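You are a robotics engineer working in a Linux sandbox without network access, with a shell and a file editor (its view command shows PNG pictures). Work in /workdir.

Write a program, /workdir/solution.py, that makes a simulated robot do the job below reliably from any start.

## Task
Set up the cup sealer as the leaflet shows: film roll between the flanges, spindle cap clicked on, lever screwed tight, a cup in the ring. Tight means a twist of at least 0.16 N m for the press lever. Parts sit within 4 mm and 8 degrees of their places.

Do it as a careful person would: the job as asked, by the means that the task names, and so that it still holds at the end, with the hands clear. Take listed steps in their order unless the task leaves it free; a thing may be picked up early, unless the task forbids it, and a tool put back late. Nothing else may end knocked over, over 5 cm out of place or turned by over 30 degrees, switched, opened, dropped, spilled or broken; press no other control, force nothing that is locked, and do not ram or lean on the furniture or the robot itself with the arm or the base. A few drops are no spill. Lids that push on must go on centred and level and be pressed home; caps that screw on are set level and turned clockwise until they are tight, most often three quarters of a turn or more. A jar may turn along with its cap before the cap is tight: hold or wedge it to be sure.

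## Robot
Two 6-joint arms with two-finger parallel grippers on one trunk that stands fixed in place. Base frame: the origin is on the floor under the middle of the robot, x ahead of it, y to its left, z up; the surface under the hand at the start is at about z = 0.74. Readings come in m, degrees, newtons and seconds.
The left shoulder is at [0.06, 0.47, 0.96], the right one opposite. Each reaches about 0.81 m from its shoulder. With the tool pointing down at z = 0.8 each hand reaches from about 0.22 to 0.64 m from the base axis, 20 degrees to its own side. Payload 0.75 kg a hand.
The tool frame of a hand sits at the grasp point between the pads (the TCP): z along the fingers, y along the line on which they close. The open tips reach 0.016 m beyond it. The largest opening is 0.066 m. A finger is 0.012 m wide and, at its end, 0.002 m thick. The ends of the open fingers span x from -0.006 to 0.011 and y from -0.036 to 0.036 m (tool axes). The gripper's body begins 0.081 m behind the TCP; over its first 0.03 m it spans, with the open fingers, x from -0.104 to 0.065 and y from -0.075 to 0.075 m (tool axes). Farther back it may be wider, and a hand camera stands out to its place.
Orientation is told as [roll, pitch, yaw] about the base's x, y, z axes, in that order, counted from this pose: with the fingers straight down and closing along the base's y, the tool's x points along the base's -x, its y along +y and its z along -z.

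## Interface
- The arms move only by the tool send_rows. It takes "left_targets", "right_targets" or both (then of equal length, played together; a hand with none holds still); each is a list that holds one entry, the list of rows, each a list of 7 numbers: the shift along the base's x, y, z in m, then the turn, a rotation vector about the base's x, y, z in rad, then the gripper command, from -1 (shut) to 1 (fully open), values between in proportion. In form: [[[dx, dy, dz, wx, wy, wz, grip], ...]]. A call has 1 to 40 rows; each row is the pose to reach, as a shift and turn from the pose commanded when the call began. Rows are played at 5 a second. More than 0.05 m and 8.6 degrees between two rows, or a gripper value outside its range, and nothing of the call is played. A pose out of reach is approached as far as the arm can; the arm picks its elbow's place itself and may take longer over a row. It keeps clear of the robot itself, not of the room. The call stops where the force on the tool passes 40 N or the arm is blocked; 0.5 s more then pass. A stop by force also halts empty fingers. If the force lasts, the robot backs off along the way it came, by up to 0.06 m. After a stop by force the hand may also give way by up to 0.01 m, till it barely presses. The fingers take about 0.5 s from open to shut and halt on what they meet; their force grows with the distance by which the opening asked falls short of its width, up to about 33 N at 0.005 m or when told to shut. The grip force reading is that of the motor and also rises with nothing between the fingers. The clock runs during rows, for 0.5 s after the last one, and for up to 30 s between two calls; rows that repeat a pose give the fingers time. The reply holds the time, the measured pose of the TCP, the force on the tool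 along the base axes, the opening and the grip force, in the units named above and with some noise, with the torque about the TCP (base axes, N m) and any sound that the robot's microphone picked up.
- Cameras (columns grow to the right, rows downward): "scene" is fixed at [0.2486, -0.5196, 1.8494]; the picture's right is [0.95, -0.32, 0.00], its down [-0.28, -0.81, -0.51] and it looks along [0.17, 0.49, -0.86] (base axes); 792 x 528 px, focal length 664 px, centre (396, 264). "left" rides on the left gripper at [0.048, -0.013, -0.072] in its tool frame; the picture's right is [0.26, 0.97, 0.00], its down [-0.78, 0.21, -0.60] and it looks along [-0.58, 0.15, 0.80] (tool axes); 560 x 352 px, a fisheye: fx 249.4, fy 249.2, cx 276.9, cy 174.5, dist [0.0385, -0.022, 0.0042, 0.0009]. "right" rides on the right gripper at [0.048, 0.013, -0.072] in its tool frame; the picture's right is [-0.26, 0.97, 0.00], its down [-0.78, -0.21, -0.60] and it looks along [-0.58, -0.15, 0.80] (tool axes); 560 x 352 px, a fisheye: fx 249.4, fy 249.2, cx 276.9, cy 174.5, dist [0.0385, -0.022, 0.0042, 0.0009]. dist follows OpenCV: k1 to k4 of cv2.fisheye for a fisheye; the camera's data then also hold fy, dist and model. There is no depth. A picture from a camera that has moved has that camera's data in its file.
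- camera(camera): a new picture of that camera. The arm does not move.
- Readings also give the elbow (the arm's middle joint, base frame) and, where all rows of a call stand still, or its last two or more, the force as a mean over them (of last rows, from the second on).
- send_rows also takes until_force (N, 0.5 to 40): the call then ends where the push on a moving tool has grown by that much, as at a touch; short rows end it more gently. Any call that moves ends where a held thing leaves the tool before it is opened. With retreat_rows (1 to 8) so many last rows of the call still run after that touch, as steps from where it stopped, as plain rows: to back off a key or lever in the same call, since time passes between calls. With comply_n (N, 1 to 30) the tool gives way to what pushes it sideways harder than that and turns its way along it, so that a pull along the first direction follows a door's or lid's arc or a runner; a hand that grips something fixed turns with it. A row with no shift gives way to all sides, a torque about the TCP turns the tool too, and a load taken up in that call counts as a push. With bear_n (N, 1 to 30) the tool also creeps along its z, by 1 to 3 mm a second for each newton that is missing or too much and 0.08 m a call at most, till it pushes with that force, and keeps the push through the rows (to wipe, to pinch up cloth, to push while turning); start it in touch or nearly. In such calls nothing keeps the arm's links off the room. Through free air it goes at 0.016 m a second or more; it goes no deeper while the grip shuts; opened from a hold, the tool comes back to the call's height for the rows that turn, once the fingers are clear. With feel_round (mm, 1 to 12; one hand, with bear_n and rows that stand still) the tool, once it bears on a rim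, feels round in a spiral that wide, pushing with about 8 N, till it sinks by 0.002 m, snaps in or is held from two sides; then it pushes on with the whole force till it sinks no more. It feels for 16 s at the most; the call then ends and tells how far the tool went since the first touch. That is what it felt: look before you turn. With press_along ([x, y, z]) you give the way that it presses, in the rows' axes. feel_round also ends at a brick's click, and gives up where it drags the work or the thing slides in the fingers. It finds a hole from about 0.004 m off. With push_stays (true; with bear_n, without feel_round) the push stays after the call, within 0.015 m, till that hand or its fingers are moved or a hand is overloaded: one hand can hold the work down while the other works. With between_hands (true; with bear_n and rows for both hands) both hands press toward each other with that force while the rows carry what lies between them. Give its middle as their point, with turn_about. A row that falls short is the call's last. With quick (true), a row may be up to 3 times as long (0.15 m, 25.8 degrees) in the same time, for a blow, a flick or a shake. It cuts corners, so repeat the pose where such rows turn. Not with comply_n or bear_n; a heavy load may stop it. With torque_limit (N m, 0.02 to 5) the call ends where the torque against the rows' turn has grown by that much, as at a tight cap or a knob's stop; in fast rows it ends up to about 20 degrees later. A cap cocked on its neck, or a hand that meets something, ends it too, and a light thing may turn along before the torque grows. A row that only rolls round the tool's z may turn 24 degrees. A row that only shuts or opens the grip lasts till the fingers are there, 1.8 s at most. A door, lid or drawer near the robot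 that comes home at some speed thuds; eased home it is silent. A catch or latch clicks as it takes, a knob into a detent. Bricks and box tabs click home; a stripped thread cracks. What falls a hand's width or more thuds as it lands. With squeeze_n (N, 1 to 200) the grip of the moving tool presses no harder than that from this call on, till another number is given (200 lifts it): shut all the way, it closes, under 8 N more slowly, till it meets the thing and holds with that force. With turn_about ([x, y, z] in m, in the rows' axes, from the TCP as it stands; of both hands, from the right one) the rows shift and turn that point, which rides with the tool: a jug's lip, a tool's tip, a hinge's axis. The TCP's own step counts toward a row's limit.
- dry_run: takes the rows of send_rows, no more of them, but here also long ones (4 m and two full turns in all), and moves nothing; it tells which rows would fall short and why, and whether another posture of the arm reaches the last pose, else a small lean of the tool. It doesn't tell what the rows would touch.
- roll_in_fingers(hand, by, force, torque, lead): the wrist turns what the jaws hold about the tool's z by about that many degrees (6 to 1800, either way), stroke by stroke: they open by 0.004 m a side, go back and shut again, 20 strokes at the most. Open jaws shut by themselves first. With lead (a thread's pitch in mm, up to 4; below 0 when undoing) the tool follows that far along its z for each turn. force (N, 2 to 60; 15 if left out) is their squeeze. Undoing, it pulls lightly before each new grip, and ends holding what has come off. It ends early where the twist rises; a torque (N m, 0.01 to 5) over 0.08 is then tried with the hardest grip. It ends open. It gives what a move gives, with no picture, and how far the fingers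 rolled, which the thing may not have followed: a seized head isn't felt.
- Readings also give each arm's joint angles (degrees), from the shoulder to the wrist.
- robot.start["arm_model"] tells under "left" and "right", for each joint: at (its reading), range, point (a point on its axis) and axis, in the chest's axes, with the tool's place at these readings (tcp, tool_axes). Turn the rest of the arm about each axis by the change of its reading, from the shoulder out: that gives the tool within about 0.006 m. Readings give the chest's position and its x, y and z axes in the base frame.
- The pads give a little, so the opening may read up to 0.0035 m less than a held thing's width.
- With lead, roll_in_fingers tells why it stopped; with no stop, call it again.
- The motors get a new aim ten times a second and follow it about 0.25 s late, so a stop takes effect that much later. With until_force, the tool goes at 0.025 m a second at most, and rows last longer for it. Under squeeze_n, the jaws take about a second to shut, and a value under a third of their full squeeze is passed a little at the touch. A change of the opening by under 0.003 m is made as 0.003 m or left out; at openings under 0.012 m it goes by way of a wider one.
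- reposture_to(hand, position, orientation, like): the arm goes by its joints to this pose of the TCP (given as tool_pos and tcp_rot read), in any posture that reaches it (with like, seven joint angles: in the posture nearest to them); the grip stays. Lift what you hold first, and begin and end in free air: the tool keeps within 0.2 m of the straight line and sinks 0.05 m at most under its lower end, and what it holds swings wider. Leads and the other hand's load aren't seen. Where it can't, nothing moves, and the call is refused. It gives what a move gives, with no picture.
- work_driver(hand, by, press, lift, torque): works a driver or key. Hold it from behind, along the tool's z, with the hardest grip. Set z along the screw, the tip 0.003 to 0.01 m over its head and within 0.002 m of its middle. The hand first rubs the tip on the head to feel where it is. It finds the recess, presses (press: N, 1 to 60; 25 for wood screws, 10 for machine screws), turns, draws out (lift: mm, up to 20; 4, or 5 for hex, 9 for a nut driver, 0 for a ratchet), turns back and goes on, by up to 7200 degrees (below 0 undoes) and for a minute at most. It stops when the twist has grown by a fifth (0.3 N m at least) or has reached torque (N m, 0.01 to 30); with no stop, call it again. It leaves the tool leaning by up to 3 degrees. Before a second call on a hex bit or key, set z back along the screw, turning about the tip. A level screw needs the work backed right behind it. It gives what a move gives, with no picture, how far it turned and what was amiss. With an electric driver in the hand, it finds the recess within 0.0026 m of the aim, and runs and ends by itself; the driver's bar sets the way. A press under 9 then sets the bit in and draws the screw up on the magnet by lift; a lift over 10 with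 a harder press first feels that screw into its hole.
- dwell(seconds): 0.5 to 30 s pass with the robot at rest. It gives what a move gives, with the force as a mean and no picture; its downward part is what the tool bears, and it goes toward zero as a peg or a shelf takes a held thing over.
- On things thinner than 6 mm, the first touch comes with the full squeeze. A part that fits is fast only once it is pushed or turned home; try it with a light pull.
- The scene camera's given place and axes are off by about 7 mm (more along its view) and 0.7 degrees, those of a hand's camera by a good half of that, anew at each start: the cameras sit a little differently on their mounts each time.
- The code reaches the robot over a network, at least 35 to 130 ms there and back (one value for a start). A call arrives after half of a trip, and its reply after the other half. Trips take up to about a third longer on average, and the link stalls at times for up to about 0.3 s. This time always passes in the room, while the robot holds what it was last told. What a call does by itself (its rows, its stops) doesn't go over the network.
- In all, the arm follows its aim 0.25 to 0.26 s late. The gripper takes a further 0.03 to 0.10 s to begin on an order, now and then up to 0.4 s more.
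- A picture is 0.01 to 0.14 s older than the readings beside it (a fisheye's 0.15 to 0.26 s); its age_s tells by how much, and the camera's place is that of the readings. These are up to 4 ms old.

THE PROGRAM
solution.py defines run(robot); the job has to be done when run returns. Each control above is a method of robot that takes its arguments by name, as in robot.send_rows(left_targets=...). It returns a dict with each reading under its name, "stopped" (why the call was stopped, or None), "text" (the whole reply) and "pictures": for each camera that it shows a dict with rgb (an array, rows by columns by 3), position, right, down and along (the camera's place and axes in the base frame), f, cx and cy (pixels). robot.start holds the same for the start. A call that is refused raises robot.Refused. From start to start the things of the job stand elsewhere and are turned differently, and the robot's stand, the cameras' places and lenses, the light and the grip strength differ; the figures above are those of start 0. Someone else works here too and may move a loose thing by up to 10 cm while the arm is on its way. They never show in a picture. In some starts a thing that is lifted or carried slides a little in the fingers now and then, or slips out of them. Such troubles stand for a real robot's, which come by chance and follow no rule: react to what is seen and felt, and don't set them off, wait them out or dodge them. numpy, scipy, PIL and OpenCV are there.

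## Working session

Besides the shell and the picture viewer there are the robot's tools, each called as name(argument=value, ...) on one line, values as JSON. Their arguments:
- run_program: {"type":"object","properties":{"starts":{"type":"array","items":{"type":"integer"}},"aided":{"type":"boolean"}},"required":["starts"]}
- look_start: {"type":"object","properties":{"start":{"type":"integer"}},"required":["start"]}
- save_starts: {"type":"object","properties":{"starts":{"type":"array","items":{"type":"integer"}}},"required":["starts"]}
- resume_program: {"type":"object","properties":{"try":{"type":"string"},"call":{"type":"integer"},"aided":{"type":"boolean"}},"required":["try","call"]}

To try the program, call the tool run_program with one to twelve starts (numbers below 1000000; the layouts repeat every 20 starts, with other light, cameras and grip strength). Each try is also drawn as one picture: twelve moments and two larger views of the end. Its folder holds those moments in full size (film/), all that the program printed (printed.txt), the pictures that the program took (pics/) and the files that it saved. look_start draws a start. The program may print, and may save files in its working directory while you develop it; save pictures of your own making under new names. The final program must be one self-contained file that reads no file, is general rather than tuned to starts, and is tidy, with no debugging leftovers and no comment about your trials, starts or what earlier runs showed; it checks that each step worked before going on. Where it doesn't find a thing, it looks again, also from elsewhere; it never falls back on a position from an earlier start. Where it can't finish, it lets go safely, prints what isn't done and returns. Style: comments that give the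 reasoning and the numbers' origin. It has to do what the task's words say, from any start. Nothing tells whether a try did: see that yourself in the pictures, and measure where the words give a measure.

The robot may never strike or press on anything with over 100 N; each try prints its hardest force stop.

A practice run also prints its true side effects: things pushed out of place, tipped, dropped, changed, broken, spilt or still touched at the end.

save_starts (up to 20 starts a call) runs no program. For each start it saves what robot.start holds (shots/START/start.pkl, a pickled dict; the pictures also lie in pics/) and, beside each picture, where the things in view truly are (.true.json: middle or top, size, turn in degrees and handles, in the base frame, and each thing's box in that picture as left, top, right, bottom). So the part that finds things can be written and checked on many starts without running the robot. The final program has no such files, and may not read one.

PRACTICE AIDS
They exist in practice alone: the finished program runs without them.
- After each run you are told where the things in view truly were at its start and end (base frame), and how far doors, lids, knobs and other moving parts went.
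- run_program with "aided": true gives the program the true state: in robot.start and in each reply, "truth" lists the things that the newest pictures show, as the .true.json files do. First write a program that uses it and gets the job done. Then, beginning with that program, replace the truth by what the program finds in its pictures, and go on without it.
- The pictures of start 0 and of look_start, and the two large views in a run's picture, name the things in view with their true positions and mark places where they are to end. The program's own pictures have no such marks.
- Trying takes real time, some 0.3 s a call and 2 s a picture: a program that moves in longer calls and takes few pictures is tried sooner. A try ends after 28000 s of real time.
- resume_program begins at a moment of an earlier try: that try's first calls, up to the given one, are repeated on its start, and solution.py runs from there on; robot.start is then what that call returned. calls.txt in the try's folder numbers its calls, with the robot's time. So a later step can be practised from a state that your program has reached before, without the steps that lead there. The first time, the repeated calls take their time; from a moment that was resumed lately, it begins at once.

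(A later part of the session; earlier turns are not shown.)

```bash
cd /workdir && cat src/n_job.py
```

```text
# ---------------------------------------------------------------- picking, placing and fastening

NEAR_ENOUGH = 2.5 * MM  # of the 4 mm that the task allows; the pictures measure to about 1.5 mm
TIGHT = 0.16  # N m
ATTEMPTS = 8  # for each part


class Job(Bench):
    """The steps that bring a part from the table into its seat."""

    # -- picking

    def take(self, hand, part, grips, in_part, views):
        """Grip a part that has just been seen in these views."""
        back = shift((0, 0, -STAND_OFF))
        hand.grip = grips.opening
        hand.missed.append(part.pose @ in_part)  # until it has worked
        self.use(hand).travel(hand.posture(part.pose @ in_part @ back))
        views = views + [hand.look()]
        tool = self.close_fit(hand, part, views) @ in_part
        hand.line(tool @ shift((0, 0, -0.025)))
        hand.settle(tool @ shift((0, 0, -0.025)), along=tool[:3, 2], tolerance=1.5 * MM, tries=2)
        tool = self.close_fit(hand, part, views + [hand.look()]) @ in_part  # it may have been moved meanwhile
        hand.line(tool, 0.03)
        hand.settle(tool, tolerance=1.5 * MM, tries=2)
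        hand.shut(grips)
        if not hand.at_width():
            raise Trouble("the fingers closed to %.0f mm on the %s" % (hand.opening / MM, part.name))
        hand.missed.pop()
        hand.held, hand.other.held, part.in_hand = part, None, inv(in_part)
        part.in_hand[[0, 2], 3] += apply(inv(hand.tool), tool[:3, 3])[[0, 2]]

    def let_go(self, hand):
        """Open the fingers if they are shut on something, and draw them back."""
        if hand.grip == 0 and hand.opening > 0.7 * MM:
            hand.set_grip(0.0)  # what is still pressed would spring away
            hand.set_grip(min(hand.opening + 0.013, OPEN), 4)
        hand.held = None
        hand.line(hand.tool @ shift((0, 0, -STAND_OFF)), 0.05)

    def check_hold(self, hand, views):
        """Find how the held part sits in the fingers. The pictures are true to the sealer, so what the hand's own
        readings err by is taken up here too."""
        part, tool, carried = hand.held, hand.tool, []
        if not hand.holds():
            raise Trouble("the %s has slipped out of the fingers" % part.name)
        for view in views:
            # The hand may have moved since a picture was taken; the picture moves with it.
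            move = tool @ inv(self.calibration.tool(hand.side, view.read[hand.side]))
            carried.append(copy.copy(view))
            carried[-1].pose = move @ view.pose
            carried[-1].blockers = {name: (shape, move @ T) for name, (shape, T) in view.blockers.items()}
        # Flat pads leave it free to slide along them and to turn about the line on which they close.
        spreads = [np.diag([1.5 * DEG, 3 * DEG * slip, 1.5 * DEG, 2.5 * MM * slip, 1.2 * MM, 2.5 * MM * slip])
                   for slip in (1, 2, 4)]
        fits = [track(carried, part.shape, tool, spread, part.in_hand, (part.name,)) for spread in spreads]
        fit = fits[np.argmax([fit.agreement - doubt for fit, doubt in zip(fits, (0, 0.04, 0.07))])]
        if fit.agreement < 0.45 or fit.support < 15:
            return False
        part.in_hand = inv(tool) @ fit.pose
        hand.announce()
        return True

    def watch(self, hand, target):
        """Have the idle hand look at the held part from two sides, and then make way."""
        views = [hand.look()]
        for _ in range(2):
            views += self.side_view(hand.other, hand.held, [unit(target - v.pose[:3, 3]) for v in views[1:]], target)
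        self.use(hand)
        if not self.check_hold(hand, views):
            raise Trouble("the %s is not in the fingers as it was" % hand.held.name)

    def pick(self, part, seat):
        rating, hand, grips, in_part = choose_grip(self.hands, part, seat)
        if rating > HOPELESS:
            views = self.side_view(self.use(hand), part, [(part.pose @ in_part @ hand.mount)[:3, 2]]) or [hand.look()]
            self.close_fit(hand, part, views)
            rating, hand, grips, in_part = choose_grip([hand], part, seat)
        if rating < HOPELESS:
            raise Trouble("neither hand can get hold of the %s" % part.name)
        self.take(hand, part, grips, in_part, views)
        part.origin, part.fastened, hand.clicked, hand.other.clicked = part.pose, False, False, False
        hand.friction.doubt(0.2 * DEG)
        hand.line(shift(EZ * LIFT) @ hand.tool, 0.04)
        self.check_hold(hand, [hand.look()])
        return hand

    def hand_over(self, giver, seat):
        part, taker = giver.held, giver.other
        rating, tool, grips, in_part = choose_handover(giver, seat)
        if rating < HOPELESS:
            raise Trouble("held like this, the %s can't be handed over" % part.name)
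        self.use(giver).travel(giver.posture(tool))
        views = self.side_view(taker, part, [(part.pose @ in_part @ taker.mount)[:3, 2]])
        self.check_hold(giver, [giver.look()] + views)
        self.take(taker, part, grips, in_part, views)
        self.let_go(giver)
        self.check_hold(taker, [taker.look()])
        return taker

    # -- placing

    def put(self, hand, seat):
        """Put the held part in the mouth of a seat; gives the guide along which it goes on."""
        part = hand.held
        for passes in range(4):
            ratings = rate_placing(hand, part, seat, spun(part, inv(part.in_hand)[None]), hand.grips)[..., 0]
            variant, k = best_index(ratings)
            if ratings[variant, k] > TIGHTEST:
                break
            if passes == 3:
                raise Trouble("held like this, the %s can't be put in" % part.name)
            hand = self.hand_over(hand, seat)
        guide = Guide(hand, seat, spun(part, np.eye(4)[None])[k, 0], variant)
        aside = shift(self.calibration.sealer()[:3, :3] @ seat.aside)
        self.use(hand).travel(hand.posture(aside @ guide.tool(seat.mouth + RUN_UP)))
        for _ in range(3):
            self.watch(hand, apply(part.pose, seat.nose))
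            if seat.aside.any():
                hand.line(guide.tool(seat.mouth + RUN_UP), 0.04)
            hand.line(guide.tool(seat.mouth + 0.006), 0.03)
            hand.settle(guide.tool(seat.mouth + 0.006), guide.nose, along=guide.way, tries=4)
            if seat.railed:
                return guide.tuck(0.0)
            if guide.enter() and (not seat.turn or guide.catch_thread()):
                return guide
            hand.line(guide.tool(seat.mouth + RUN_UP), 0.03)
        raise Trouble("the %s doesn't go in" % part.name)

    def set_down(self, hand, seat):
        guide = self.put(hand, seat)
        guide.slide(0.0, 1.0)
        self.let_go(guide.hand)
        self.record(guide.part, guide.part.pose, True)

    def free_places(self, part, near):
        """For each way in which a part can lie on the bare table, the poses near a given one at which it has room."""
        for lie in part.falls + part.lies * (part.rest is None):
            poses = [on_table(*(apply(near, part.centre)[:2] + (x, y)), yaw) @ lie
                     for x, y, yaw in grid((-0.04, 0, 0.04, 0.08), (-0.04, 0, 0.04), part.spins(lie, 30))]
            points = part.shape.balls[:, :3]
            yield [T for T in poses if min(self.room.distance(apply(T, points) + rise * EZ, (part.name, "furniture"), -1).min()
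                                           for rise in (0.008, 0.02)) > 0.015]

    def table_seat(self, places):
        """A seat made of (pose on the table, worth)."""
        places = [(inv(self.calibration.sealer()) @ T, worth) for T, worth in places]
        return Seat(places[0][0], -EZ, 0, others=places[1:])

    def turn_round(self, part):
        """Set a part down again, turned so that a grip serves for putting it in, if one grip can bring that about."""
        supposed, places = copy.copy(part), []
        for poses in self.free_places(part, part.pose):
            found = []
            for supposed.pose in poses:
                rating = min(1.0, choose_grip(self.hands, supposed, part.entry)[0])
                found.append((supposed.pose, rating - 2 * norm((supposed.middle - part.middle)[:2])))
            places += sorted((place for place in found if place[1] > 0), key=lambda place: -place[1])[:12]
        seat = self.table_seat(places) if places else None
        if seat and choose_grip(self.hands, part, seat)[0] > ASTRAY:
            self.set_down(self.pick(part, seat), seat)

    def bring(self, part):
        """Take a part from the table and leave it in its seat, or safely on the way into it."""
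        hand = self.holder(part)
        if hand is None:
            if choose_grip(self.hands, part, part.entry)[0] < (ASTRAY if part.is_round else 0.3):
                self.turn_round(part)
            hand = self.pick(part, part.entry)
        guide = self.put(hand, part.entry)
        if part.fastening != "thread":
            if part.entry is not part.seat:
                guide = Guide(guide.hand, part.seat, np.eye(4))
            guide.slide(guide.furthest())
        if not self.on_its_way(part):
            raise Trouble("the %s sticks before it is safe to let go" % part.name)
        self.let_go(guide.hand)

    # -- bringing it home

    def miss(self, part):
        """How far a part is short of its seat, how far aside of the way into it, and by what angle it is tilted."""
        sealer = self.calibration.sealer()
        place, way = sealer @ part.seat.place, sealer[:3, :3] @ part.seat.way
        miss = apply(place, part.centre) - part.middle
        tilt = math.acos(min(1.0, abs(place[:3, 2] @ part.pose[:3, 2]))) if part.is_round else apart(place, part.pose)[1]
        return miss @ way, norm(miss - way * (miss @ way)), tilt

    def on_its_way(self, part):
        """Whether a part is so far into its seat that it stays there when let go."""
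        short, aside, tilt = self.miss(part)
        limit = max(part.seat.safe + 0.006, 0 if self.holder(part) else part.seat.mouth - 0.006)
        return -0.012 < short < limit and aside < 0.012 and tilt < 15 * DEG

    def measure(self, hand, part, doubt=1.0):
        """Fit a part that is on its way in the hand's present picture and one from aside; gives these views."""
        views = [hand.look()]
        for _ in range(3):
            views += self.side_view(hand, part, [unit(part.middle - view.pose[:3, 3]) for view in views])
            fit = part.fit(views, part.pose, *np.array([3 * MM, 3 * DEG, 3 * MM, 3 * DEG]) * doubt)
            if fit.believable:
                self.record(part, fit.pose)
                return views
            doubt = 2.5
        raise Trouble("the %s isn't seen where it was put" % part.name)

    def poke(self, part, short, views):
        """Push a part on with a fingertip."""
        poke = max((Poke(hand, part, short) for hand in self.hands), key=lambda poke: poke.merit)
        if poke.merit < -1:
            raise Trouble("neither hand can push the %s further" % part.name)
        hand, planned = self.use(poke.hand), part.pose
        hand.set_grip(part.spread)
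        before, back = shift(-Poke.GAP * poke.way), shift((0, 0, -STAND_OFF))
        hand.travel(hand.posture(before @ poke.path[0] @ back))
        change = shift(apply(self.close_fit(hand, part, views + [hand.look()]), part.centre) - apply(planned, part.centre))
        path = [change @ T for T in poke.path]
        for tool in (between(before @ path[0], before @ path[0] @ back, 0.5), before @ path[0]):
            hand.line(tool, 0.03)
            hand.settle(tool, tolerance=1.5 * MM, tries=2)
        corners = [before @ path[0]] + path
        hand.trace(corners[:1] + [between(a, b, share) for a, b in zip(corners, path) for share in (0.5, 1)], poke.way)
        if poke.end == 0:
            press_home(hand, part, path[-1], poke.way, (14, 18, 22, 26, 30))  # for more the waist motor is too weak
        self.record(part, shift((short - poke.end) * poke.way) @ part.pose)
        hand.set_grip(part.spread)
        beyond, aside = overshoot(hand, path[-1], poke.way)
        if beyond > 0.005 and norm(aside) > 0.012:  # the fingertip has slipped past the part, and would drag it back
            hand.line(shift(0.008 * unit(aside)) @ hand.tool, 0.02)
            hand.line(before @ shift(-beyond * poke.way) @ hand.tool, 0.02)
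        hand.trace([before @ T for T in path[::-1]])
        hand.line(before @ path[0] @ back, 0.04)
        return hand

    def slide_on(self, part, short, views):
        """Take a part further by a new grip."""
        rating, end, hand, grips, in_part = choose_slide(self.hands, part, short)
        if rating < -1:
            raise Trouble("neither hand can take the %s further" % part.name)
        self.take(hand, part, grips, in_part, views)
        guide = Guide(hand, part.seat, spin_of(part, inv(self.calibration.sealer() @ part.seat.place) @ part.pose))
        (guide.tuck(guide.short) if part.entry.railed else guide).slide(end)
        self.let_go(hand)
        return hand

    def screw(self, part, short, views):
        """Turn the lever in by strokes from the side, as no hand reaches it from above.

        Once it is home the pads slip on its handle at 0.2 to 0.4 N m, which is tight and strips nothing. The twist is what
        the motors give at the end of a stroke beyond what they give for the same stroke with open fingers."""
        angle, hand, in_part = choose_stroke(self.hands, part)
        grips = part.grips[0]
        self.take(hand, part, grips, in_part, views)
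        start, centre = hand.tool, part.middle
        hand.held = None  # the boss bears it

        def stroke(opening, end):
            hand.set_grip(opening)
            if opening == 0 and abs(hand.opening - grips.width) > 0.004:
                raise Trouble("the fingers have missed the %s" % part.name)
            hand.swing(start, centre, (0, end), np.zeros(3), ease=False)
            torque = hand.torque(centre)
            hand.set_grip(grips.width + 0.013, 2)
            hand.swing(start, centre, (end, 0))
            return torque

        try:
            idle, twists, end = np.mean([stroke(grips.width + 0.013, angle) for _ in range(4)]), [], angle
            turns = short / (1.5 * MM)  # that is its pitch; three more turns allow for slip and for the doubt in `short`
            while turns > -3 and not part.fastened:
                twists.append(stroke(0.0, end) - idle)
                turns -= end / (2 * math.pi)
                tight = [twist > TIGHT + 0.05 for twist in twists[-8:]]  # a reading scatters by 0.03 N m
                part.fastened = sum(tight) >= 3
                # Slipping pads catch on the handle's ribs only every 20 degrees or so, so the last strokes
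                # end at different places until one of these is hit.
                if not tight[-1] and (turns < 0 or max(twists[-3:]) > 0.6 * TIGHT):
                    end = angle - min(4 * DEG, 0.1 * angle) * (len(twists) % 6)
        finally:
            self.let_go(hand)
        self.record(part, self.calibration.sealer() @ part.seat.short_by(0))
        return hand

    def finish(self, part):
        """Bring home a part that is on its way, until the pictures show it there."""
        hand = next((hand for hand in self.hands if not hand.parked()), self.nearest(part))
        for _ in range(6):
            views = self.measure(hand, part)
            short, aside, tilt = self.miss(part)
            part.fastened |= part.fastening == "click" and any(one.clicked for one in self.hands)
            if not self.on_its_way(part):
                raise Trouble("the %s has not stayed in its place" % part.name)
            # With one side on a rail, the pan is 4 mm up and tilted by 5 degrees; a push would take it over the stop.
            askew = aside > 3.3 * MM and tilt > 3 * DEG or short < -3.5 * MM
            crooked = askew if part.entry.railed else tilt > 8 * DEG  # once in, the round parts have no room to stray aside
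            if short < NEAR_ENOUGH and not crooked and (part.fastened or not part.fastening):
                return
            if part.fastening == "thread":
                step, part.fastened = self.screw, False
            else:
                step = self.poke if len(part.buttons) and not crooked else self.slide_on
            hand = step(part, max(short, MM), views)
        raise Trouble("the %s doesn't come home" % part.name)

    # -- after a trouble

    def free_hands(self, put_back):
        """Let go of what is lost or safe. A part that is still carried is drawn clear and, if so told, put back."""
        for hand in self.hands:
            part = hand.held
            if not hand.holds():
                hand.held = None
                if self.room.gaps(hand.side, hand.q, hand.balls())[0] < 0.015:
                    self.let_go(hand)
            elif self.on_its_way(part) or part.origin is None or apart(part.origin, part.pose)[0] < 0.01:
                self.let_go(hand)
            else:
                short, aside, _ = self.miss(part)
                if aside < 0.015 and short < part.seat.mouth + RUN_UP:
                    way = self.calibration.sealer()[:3, :3] @ part.seat.way
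                    hand.line(shift(way * (short - part.seat.mouth - RUN_UP)) @ hand.tool, 0.03)
                if put_back:
                    others = [(T, 0.3) for poses in self.free_places(part, part.origin) for T in poses]
                    self.set_down(hand, self.table_seat([(part.origin, 2.0)] + others))

    def locate(self, part):
        """Find a part again that no hand holds, beginning where it was last."""
        ways = [self.find_anywhere, self.find_in_seat, self.find_on_sealer]
        if part.pose is not None:
            short, aside, _ = self.miss(part)
            in_seat = aside < 0.035 and short < part.seat.mouth + RUN_UP + 0.01
            over_sealer = (np.abs(apply(inv(self.calibration.sealer()), part.middle)[:2]) < (0.18, 0.1)).all()
            over_sealer &= part.troubles % 2  # every other time the table comes first, lest a false find hold up the search
            first = [self.find_in_seat] * bool(in_seat) + [self.find_on_sealer] * bool(over_sealer) + [self.find_near]
            ways = first + [way for way in ways if way not in first]
            if not in_seat:
                self.room.things.pop(part.name, None)
        if not any(way(part) for way in ways):
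            raise Trouble("the %s can't be found" % part.name)
        if part.flat and part.origin is not None and abs(part.pose[2, 2]) > 0.7:
            self.tell_way_up(part)

    def review(self):
        """After a fall or a knock, see whether the parts that lie loose in their seats are still there."""
        if not any(hand.jarred for hand in self.hands):
            return
        cap = next(part for part in self.parts if part.fastening == "click")
        for part in self.parts[self.parts.index(cap) * cap.done:]:  # the cap keeps all that is behind it
            if part.done and not part.fastened:
                try:
                    self.measure(self.use(self.nearest(part)), part)
                    part.done = self.on_its_way(part) and self.miss(part)[0] < 2 * NEAR_ENOUGH
                except Trouble:
                    part.done = False
        for hand in self.hands:
            hand.jarred = False

    def left(self):
        return [part for part in self.parts if not part.done]

    def install(self, part):
        """Work on a part until it is done, or until it turns out that one before it has to be put right first."""
        troubled = False
        while part.troubles < ATTEMPTS:
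            self.whim = min(0.3 * part.troubles, 0.6)
            try:
                if troubled:
                    self.free_hands(put_back=part.troubles % 3 == 0)
                if (troubled or part.pose is None) and not self.holder(part):
                    self.locate(part)
                    self.review()
                if part is self.left()[0]:
                    if not self.on_its_way(part):
                        self.bring(part)
                    self.finish(part)
                    self.review()
                    part.done = True
                    print("done: %s" % part.name)
                return
            except SETBACKS as trouble:
                print("%s: %s" % (part.name, trouble))
                troubled, part.troubles = True, part.troubles + 1
        raise Trouble("giving up on the %s" % part.name)

    def clear_away(self):
        """Leave nothing in the fingers and both hands well clear."""
        for _ in range(3):
            try:
                self.free_hands(put_back=True)
                for hand in self.hands:
                    self.use(hand)
                return
            except SETBACKS as trouble:
                print("clearing away: %s" % trouble)


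def overshoot(hand, tool, way):
    """How far the hand is beyond a tool pose along a way, and its offset across that way."""
    off = hand.tool[:3, 3] - tool[:3, 3]
    return off @ way, off - way * (off @ way)


def press_home(hand, part, tool, way, forces):
    """Press a part that has arrived lightly or, if it clicks, with one force after the other until that is heard."""
    if part.fastening != "click":
        return hand.trace([shift(2 * MM * way) @ tool] * 4, 2.5 * way)
    for force in forces:
        beyond, aside = overshoot(hand, tool, way)
        if hand.clicked or beyond > 0.005 or norm(aside) > 0.007:  # so far off, the fingers are slipping
            break
        hand.press(tool, way, force)


class Guide:
    """The line along which a held part goes into its seat, as tool poses."""

    def __init__(self, hand, seat, spin, variant=0):
        self.hand, self.part, self.seat, self.spin, self.variant = hand, hand.held, seat, spin, variant

    def tool(self, short):
        return self.hand.calibration.sealer() @ self.seat.short_by(short, self.variant) @ self.spin @ inv(self.part.in_hand)

    @property
    def way(self):
        return self.hand.calibration.sealer()[:3, :3] @ self.seat.way

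    @property
    def nose(self):
        return apply(self.part.in_hand, self.seat.nose)

    @property
    def short(self):
        return (apply(self.tool(0), self.nose) - apply(self.hand.tool, self.nose)) @ self.way

    def enter(self):
        """Go into the mouth. The arm is soft, so a miss only presses lightly; then the part is wiggled in."""
        hand, mouth = self.hand, self.seat.mouth
        depth = min(mouth, 0.01)
        hand.line(self.tool(mouth - depth), 0.015, push=np.zeros(3))
        for radius in (2 * MM, 4 * MM, 6 * MM, None):
            if mouth == 0 or self.short < mouth - 0.55 * depth:
                return True
            if radius:
                hand.wiggle(self.tool(mouth - 0.6 * depth), self.nose, self.way, radius, 2.0)
        return False

    def tuck(self, short):
        """Lower a part between rails that leave it only 1.5 mm a side: one side goes down well inside its rail and is
        pushed against it, and then the other side follows."""
        hand, level = self.hand, self.tool(short)
        origin, across = (level @ self.part.in_hand)[:3, 3], (level @ self.part.in_hand)[:3, 1]
        across = across * (-1 if self.part.pose[2, 1] > 0 else 1)  # toward the side that is lower already

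        def at(aside, roll):
            return shift(aside * across + 0.05 * math.sin(roll) * EZ) @ turned(level, roll * np.cross(EZ, across), origin)

        hand.line(at(-4 * MM, 7 * DEG), 0.02)
        hand.settle(at(-4 * MM, 7 * DEG), apply(inv(level), origin), tries=2)
        hand.line(at(3.5 * MM, 7 * DEG), 0.01, at(-4 * MM, 7 * DEG), across)
        hand.line(at(3.5 * MM, 0), 0.015, at(3.5 * MM, 7 * DEG), across)
        return self

    def furthest(self):
        """How near to its seat the hand can bring the part in comfort."""
        safe = min(self.seat.safe, self.short)
        for end in np.arange(0, safe, 0.006):
            places = np.array([self.tool(d) for d in stations(safe, end)]) @ self.part.in_hand
            if rate_moving(self.hand, self.part, places, inv(self.part.in_hand)[None], self.hand.grips.width)[0] > 0.5:
                return end
        return max(safe, 0.0)

    def unwedged(self, short):
        """The tool pose, shifted within the seat's play. The arm is some 25 times as stiff along its reach as across it,
        so a part that sticks is pressed to one side ever harder and wedges. On the other side, sticking frees it."""
        T = self.tool(short)
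        J = jacobian(self.hand.side, self.hand.posture(T), apply(T, self.nose))[3:]
        force = np.linalg.solve(J / STIFFNESS @ J.T, self.way)
        aside = force / (force @ self.way) - self.way
        return shift(-self.seat.play * aside / max(1.0, norm(aside))) @ T

    def slide(self, end, force=3.0):
        """Go on to `end` short of the seat; right into the seat it is pressed with some force."""
        hand, clicks = self.hand, self.seat is self.part.seat and self.part.fastening == "click"
        for attempt in range(3):
            try:
                if attempt:
                    hand.wiggle(self.unwedged(max(end, self.short - 0.005)), self.nose, self.way, 2 * MM, attempt * force)
                push = self.way * (force if end == 0 else 0.5)
                hand.line(self.unwedged(end), 0.03 / (1 + attempt), self.unwedged(self.short), push)
            except Stopped:
                if attempt or not hand.holds():
                    raise
            if self.short < end + (6 if clicks else 3) * MM:
                break
        if clicks and self.short < 6 * MM:
            press_home(hand, self.part, self.tool(0), self.way, (9, 13, 17))  # the pads slip at about 20 N

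    def catch_thread(self):
        """Give a screw its first turn, and try with a light pull whether its thread has caught."""
        hand, start, centre, angle = self.hand, self.tool(self.short), self.part.middle, self.seat.turn * DEG
        hand.swing(start, centre, (0, angle), 2.0 * self.way)
        pressed = hand.tool
        hand.line(shift(-0.006 * self.way) @ pressed, 0.015, pressed, -0.5 * self.way)
        return (pressed[:3, 3] - hand.tool[:3, 3]) @ self.way < 0.003


def run(robot):
    job = Job(robot)
    try:
        job.survey()
        while job.left():
            job.install(job.left()[0])
    except SETBACKS as trouble:
        print("%s; not done: %s" % (trouble, ", ".join(part.name for part in job.left())))
    job.clear_away()
```

```bash
cd /workdir && cat src/m_bench.py; head -c 1500 runs/061_start413/calls.txt; ls tools 2>/dev/null; ls *.py *.sh
```

```text
# ---------------------------------------------------------------- looking

class Bench:
    """The two hands and what they know of the table."""

    def __init__(self, robot):
        self.robot, self.room, self.calibration = robot, Room(), Calibration()
        self.hands = [Hand(robot, side, self.room, self.calibration) for side in ("right", "left")]
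        self.hands[0].other, self.hands[1].other = self.hands[::-1]
        self.parts, self.block = make_parts(), make_block()
        self.whim = 0.0  # how much chance has a say in the choice of views, so that a second try differs from the first

    def use(self, hand):
        """One arm works at a time; the other waits."""
        if hand.other.held is None:
            hand.other.park()
        return hand

    def peek(self, hand, postures):
        """A picture from the first of these postures that can be reached, as a list of one view or none."""
        hand.grip = OPEN
        for narrow in (False, True):
            for q in postures[:1] if narrow else postures[:40:8]:
                try:
                    hand.travel(q, narrow=narrow)
                except NoPath:
                    continue
                return [hand.look()]
        return []

    def tour(self, hand):
        """Pictures of the sealer in unlike postures, for the calibration."""
        side, views, used = -SENSE[self.use(hand).side], [], [hand.q]
        for target, way in (((-0.03, 0, 0.18), (0.5, -0.6 * side, -0.6)), ((0.03, 0.06 * side, 0.2), (0.1, -0.7 * side, -0.7)),
                            ((-0.08, 0, 0.15), (0.4, -0.8 * side, -0.5))):
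            Q = viewpoints(hand, apply(self.calibration.sealer(), target), [way], (0.3, 0.36))
            views += self.peek(hand, sorted(Q, key=lambda q: -min(norm(q - u) for u in used)) if views else Q)
            used.append(hand.q)
        return views

    def sweep(self, hand, scatter=0.0):
        """Pictures of the hand's side of the table."""
        places = np.array([(0.34, 0.2), (0.52, 0.22), (0.68, 0.22), (0.66, 0.42), (0.5, 0.42), (0.34, 0.4)])
        places = places * (1, -SENSE[self.use(hand).side]) + (0, self.calibration.sealer()[1, 3])
        return sum((self.overlook(hand, place) for place in self.room.lots.normal(places, scatter)), [])

    def overlook(self, hand, place):
        target, ways = np.array([*place, TABLE + 0.01]), np.array([(0, 0, -1), (0.25, 0, -1), (0.5, 0, -1)])
        hidden = [self.room.hidden(target - 0.34 * way, target[None], self.room.own[hand.side])[0] for way in ways]
        return self.peek(hand, viewpoints(hand, target, ways, (0.34, 0.38), 0.1 * np.arange(3) + hidden))

    def look_round(self):
        """Each hand's pictures of the sealer and of its side of the table, planned from a picture of the scene."""
        for _ in range(3):
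            scene = View(self.robot.camera(camera="scene")["pictures"]["scene"])
            place, share = find_sealer(scene)
            self.calibration.begin(place)
            self.room.things.update(sealer=(SEALER, self.calibration.sealer()), leaflet=(LEAFLET, find_leaflet(scene)))
            self.room.floor = TABLE + 0.21  # until the parts are known, the hands stay above the tallest of them
            try:
                for step in (Hand.look, Hand.park):
                    for hand in self.hands:
                        step(hand)
                if share > 0.35:
                    seen = {hand: self.tour(hand) + self.sweep(hand) for hand in self.hands}
                    if all(any(view.fit for view in views) for views in seen.values()):
                        return seen
            except SETBACKS as trouble:
                print("looking round: %s" % trouble)
        raise Trouble("the sealer can't be found")

    def survey(self):
        """Find every part."""
        seen = self.look_round()
        for hand, views in seen.items():
            for view in views:
                view.pose = self.calibration.tool(hand.side, view.read[hand.side]) @ hand.mount
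                view.doubt = np.diag(Calibration.LEFT_OVER)
        self.room.things["leaflet"] = (LEAFLET, refit_leaflet(seen[self.hands[0]], self.room.things["leaflet"][1]))
        for hand, views in seen.items():
            for view in views:
                view.blockers.update({name: self.room.things[name] for name in ("sealer", "leaflet")})
            hand.wood = wood_tone(views)
            for view in views:
                view.wood = hand.wood
        (inner, _, outer, *_, lever), views = self.parts, sum(seen.values(), [])
        missing = self.parts[:-1] + [self.block, lever]  # the lever may stand in the block, which then hides its stud
        for attempt in range(3):
            if missing:
                views += sum((self.sweep(hand, 0.03) for hand in self.hands if attempt), [])
                finder = Finder(views)
                missing = [part for part in missing if not self.find(finder, part, attempt == 2)]
        self.room.floor = TABLE
        # The flanges come lying the way they go on, hubs apart.
        if inner.pose is not None and outer.pose is not None and inner.pose[1, 2] < outer.pose[1, 2]:
            first = inner.pose
            self.record(inner, outer.pose, True)
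            self.record(outer, first, True)

    def find(self, finder, part, fallen=True):
        fit = finder.find(part, [p for p in self.parts + [self.block] if p is not part and p.name in self.room.things], fallen)
        if fit is None:
            return False
        # From afar, the two ends of the roll and of the cap look alike. They come with the roll's mark and the cap's
        # closed end to the right, and a part that has been shifted is taken to point much as it did.
        before = EY if part.pose is None else part.pose[:3, 2]
        self.record(part, part.reversed(fit.pose) if part.ends_alike and fit.pose[:3, 2] @ before < 0 else fit.pose, True)
        for view in finder.views:
            view.blockers[part.name] = (part.shape, part.pose)
        return True

    def search(self, finder, part):
        """Find a part that has fallen or been moved, and anew any other on the table that it may have upset."""
        for other in self.parts[self.parts.index(part) + 1:]:
            if other.pose is not None:
                fit = other.fit(finder.best_views(other, other.pose), other.pose, 3 * MM, 3 * DEG)
                if sum(fit.sizes) > 100 and not fit.believable:
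                    self.find(finder, other)
        return self.find(finder, part)

    def find_near(self, part):
        middle, hand = part.middle[:2], self.use(self.nearest(part))
        places = middle + grid((-0.07, 0.07), (-0.07, 0.07))[[0, 1, 3, 2]] + self.room.lots.normal(0, 0.05 * self.whim, (4, 2))
        views = sum((self.overlook(hand, place) for place in places), [])
        return bool(views) and self.search(Finder(views, middle - 0.25, middle + 0.25), part)

    def find_anywhere(self, part):
        return self.search(Finder(self.sweep(self.hands[0], 0.03) + self.sweep(self.hands[1], 0.03)), part)

    def find_in_seat(self, part):
        """Look all along the part's way into its seat."""
        supposed, views = copy.copy(part), []
        places = [self.calibration.sealer() @ part.seat.short_by(d) for d in np.arange(0, part.seat.mouth, 0.008)]
        supposed.pose = min(places, key=lambda T: 0 if part.pose is None else apart(T, part.pose)[0])
        for _ in range(2):
            ways = [unit(supposed.middle - view.pose[:3, 3]) for view in views]
            views += self.side_view(self.use(self.nearest(supposed)), supposed, ways)
        return self.adopt(part, views, places)

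    def find_on_sealer(self, part):
        """Look on the tray and on the top. Both are as grey as some parts, so here the edges alone propose places."""
        sealer, places, views = self.calibration.sealer(), [], []
        for hand in self.hands:
            for target, way in (((-0.09, 0, 0.14), (0.5, 0.4, -0.8)), ((0.04, 0, 0.24), (0.4, 0.5, -0.8))):
                way = np.array(way) * (1, SENSE[hand.side], 1)
                views += self.peek(self.use(hand), viewpoints(hand, apply(sealer, target), [way], (0.3, 0.36)))
        moves = shifts(grid(*[np.arange(-0.08, 0.081, 0.004)] * 2, [0]))
        for x, z in ((-100, TRAY_TOP), (50, BODY_TOP)):
            for lie in part.falls + part.lies[:part.rest is None]:
                found = []
                for spin in part.spins(lie, 6):
                    T = sealer @ upright(x, z) @ pose(rot_z(spin)) @ shift(-apply(lie, part.centre) * (1, 1, 0)) @ lie
                    scores = sum(Outline(view, part.shape, T, (part.name,)).scores(moves, 2, 60) for view in views)
                    found.append((scores.max(), moves[scores.argmax()] @ T))
                places += [T for _, T in sorted(found, key=lambda item: -item[0])[:3]]

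        def lies_there(fit):
            gaps = self.room.distance(apply(fit.pose, part.shape.balls[:, :3]), (part.name,)) - part.shape.balls[:, 3]
            return fit.colour > 0.5 and gaps.min() > -4 * MM

        return self.adopt(part, views, places, lies_there)

    def adopt(self, part, views, places, possible=lambda fit: True):
        """Record the best fit near any of these places on the sealer. The sealer's own edges bear out a fair share
        of any shape, so a fit has to be the better the farther it strays and the less of it shows."""
        fits = [(part.fit(views, T, *np.array([4 * MM, 3 * DEG, 3 * MM, 4 * DEG]) * doubt), T)
                for T in places if views for doubt in (1, 2.5)]
        fits = [(fit.agreement - 6 * apart(fit.pose, T)[0], fit.pose) for fit, T in fits
                if fit.believable and fit.agreement > 0.5 + 5 / fit.support and possible(fit)]
        if fits:
            self.record(part, max(fits, key=lambda item: item[0])[1])
        return bool(fits)

    def tell_way_up(self, part):
        """From above a flat part looks much the same upside down; a picture from the side tells."""
        views = self.side_view(self.use(self.nearest(part)), part, [EZ])
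        if views:
            overturned = turned(part.pose, math.pi * part.pose[:3, 0], apply(part.pose, part.flat * EZ))
            same, other = (part.fit(views, T, 3 * MM, 2.5 * DEG) for T in (part.pose, overturned))
            if other.believable and other.share > same.share + 0.02:
                self.record(part, other.pose)

    def nearest(self, part):
        return self.hands[int(part.middle[1] > self.calibration.sealer()[1, 3])]

    def holder(self, part):
        return next((hand for hand in self.hands if hand.held is part), None)

    def record(self, part, T, on_table=False):
        part.pose = T
        self.room.things[part.name] = (part.shape, T)
        if self.holder(part):
            part.in_hand = inv(self.holder(part).tool) @ T
        if on_table and part.on_rest(T):
            self.room.things[part.name + " rest"] = part.its_rest()

    def side_view(self, hand, part, unlike=(), target=None):
        """A close picture that shows much of a part, along a way well apart from the given ones."""
        target = part.middle if target is None else target
        ways = np.array([(math.cos(a) * math.cos(b), math.sin(a) * math.cos(b), -math.sin(b))
                         for b, count in ((88 * DEG, 1), (62 * DEG, 8), (40 * DEG, 14), (20 * DEG, 18))
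                         for a in np.arange(count) * 2 * math.pi / count])
        own = [name for name in self.room.things if name.startswith(hand.side)]
        costs, shown = self.room.lots.uniform(0, self.whim, len(ways)), np.zeros(len(ways))
        for k, way in enumerate(ways):
            eye = target - 0.25 * way
            local = apply(inv(part.pose), eye)
            points, tangents, lengths = (column[::3] for column in part.shape.edges(local))
            lengths = lengths * np.linalg.norm(np.cross(tangents, unit(local - part.centre)), axis=1)
            shown[k] = lengths[part.shape.clear | ~part.shape.hides(local, points)].sum()
            hidden = self.room.hidden(eye, apply(part.pose, points), (*own, part.name)).mean()
            alike = max([0] + [1 - math.sqrt(max(0, 1 - (way @ other) ** 2)) / 0.75 for other in unlike])
            costs[k] += 1.5 * hidden + 1.2 * alike
        costs += 3 * np.maximum(0.5 - shown / shown.max(), 0)  # end-on, a rod shows next to nothing
        return self.peek(hand, viewpoints(hand, target, ways, (0.18, 0.23, 0.29, 0.36), costs))

    def close_fit(self, hand, part, views):
        """Fit a resting part in views of which the last is the hand's present one. Also gives the pose for that hand's use."""
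        fit = part.fit(views, part.pose, 3 * MM, 2.5 * DEG, 2 * MM, 2 * DEG)
        if not fit.believable or fit.supports[-1] < 0.25 * fit.sizes[-1] - 5:
            raise Trouble("the %s is not where it was" % part.name)
        if part.hollow and part.mouth_evidence(views, fit.pose) < -0.25:
            self.record(part, part.reversed(fit.pose))
            raise Trouble("the %s lies the other way round" % part.name)
        self.record(part, fit.pose)
        return hand.tool @ hand.mount @ inv(views[-1].pose) @ fit.seen[-1]


1 0.3 s camera
2 1.1 s camera
3 1.4 s camera
4 3.6 s reposture_to
5 5.6 s reposture_to
6 11.8 s send_rows
7 11.9 s camera
8 20.0 s send_rows
9 20.1 s camera
10 27.5 s send_rows
11 27.6 s camera
12 34.9 s send_rows
13 35.0 s camera
14 39.3 s send_rows
15 39.4 s camera
16 42.3 s send_rows
17 42.4 s camera
18 45.7 s send_rows
19 45.8 s camera
20 50.6 s send_rows
21 50.7 s camera
22 54.6 s send_rows
23 54.8 s camera
24 60.0 s send_rows
25 64.5 s send_rows
26 64.6 s camera
27 73.2 s send_rows
28 74.1 s send_rows
29 74.2 s camera
30 83.1 s send_rows
31 85.8 s send_rows
32 85.9 s camera
33 90.6 s send_rows
34 90.7 s camera
35 95.2 s send_rows
36 95.3 s camera
37 98.0 s send_rows
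38 98.1 s camera
39 102.5 s send_rows
40 102.6 s camera
41 108.0 s send_rows
42 108.1 s camera
43 112.4 s send_rows
44 112.5 s camera
45 129.3 s send_rows
46 135.7 s send_rows
47 135.8 s camera
48 141.8 s send_rows
49 141.9 s camera
50 144.5 s send_rows
51 144.7 s camera
52 147.5 s send_rows
53 149.3 s send_rows
54 152.5 s send_rows
55 152.6 s camera
56 157.3 s send_rows
57 157.4 s camera
58 164.2 s send_rows
59 164.3 s camera
60 172.2 s send_rows
61 172.3 s camera
62 178.9 s send_rows
63 181.8 s send_rows
64 183.6 s send_rows
65 186.7 s send_rows
66 194.5 s send_rows
67 196.7 s send_rows
68 198.5 s send_rows
69 199.8 s send_rows
70 201.4 s send_rows
71 204.2 s send_rows
72 205.2 s reposture_to
73 212.4 s send_rows
74 212.5 s camera
75 221.3 s send_rows
76 221.4 s camera
77 228.2 s camera
78 236.8 s send_rowba0.py
build.sh
chk.py
data.py
dev.py
finger_fit.py
fm.py
kin.py
lg.sh
modelfit.py
mont.py
off.py
partfit.py
plantest.py
prof.py
sealer_fit.py
sealer_fit2.py
sm.sh
solution.py
t.py
t2.py
t3.py
why.py
```

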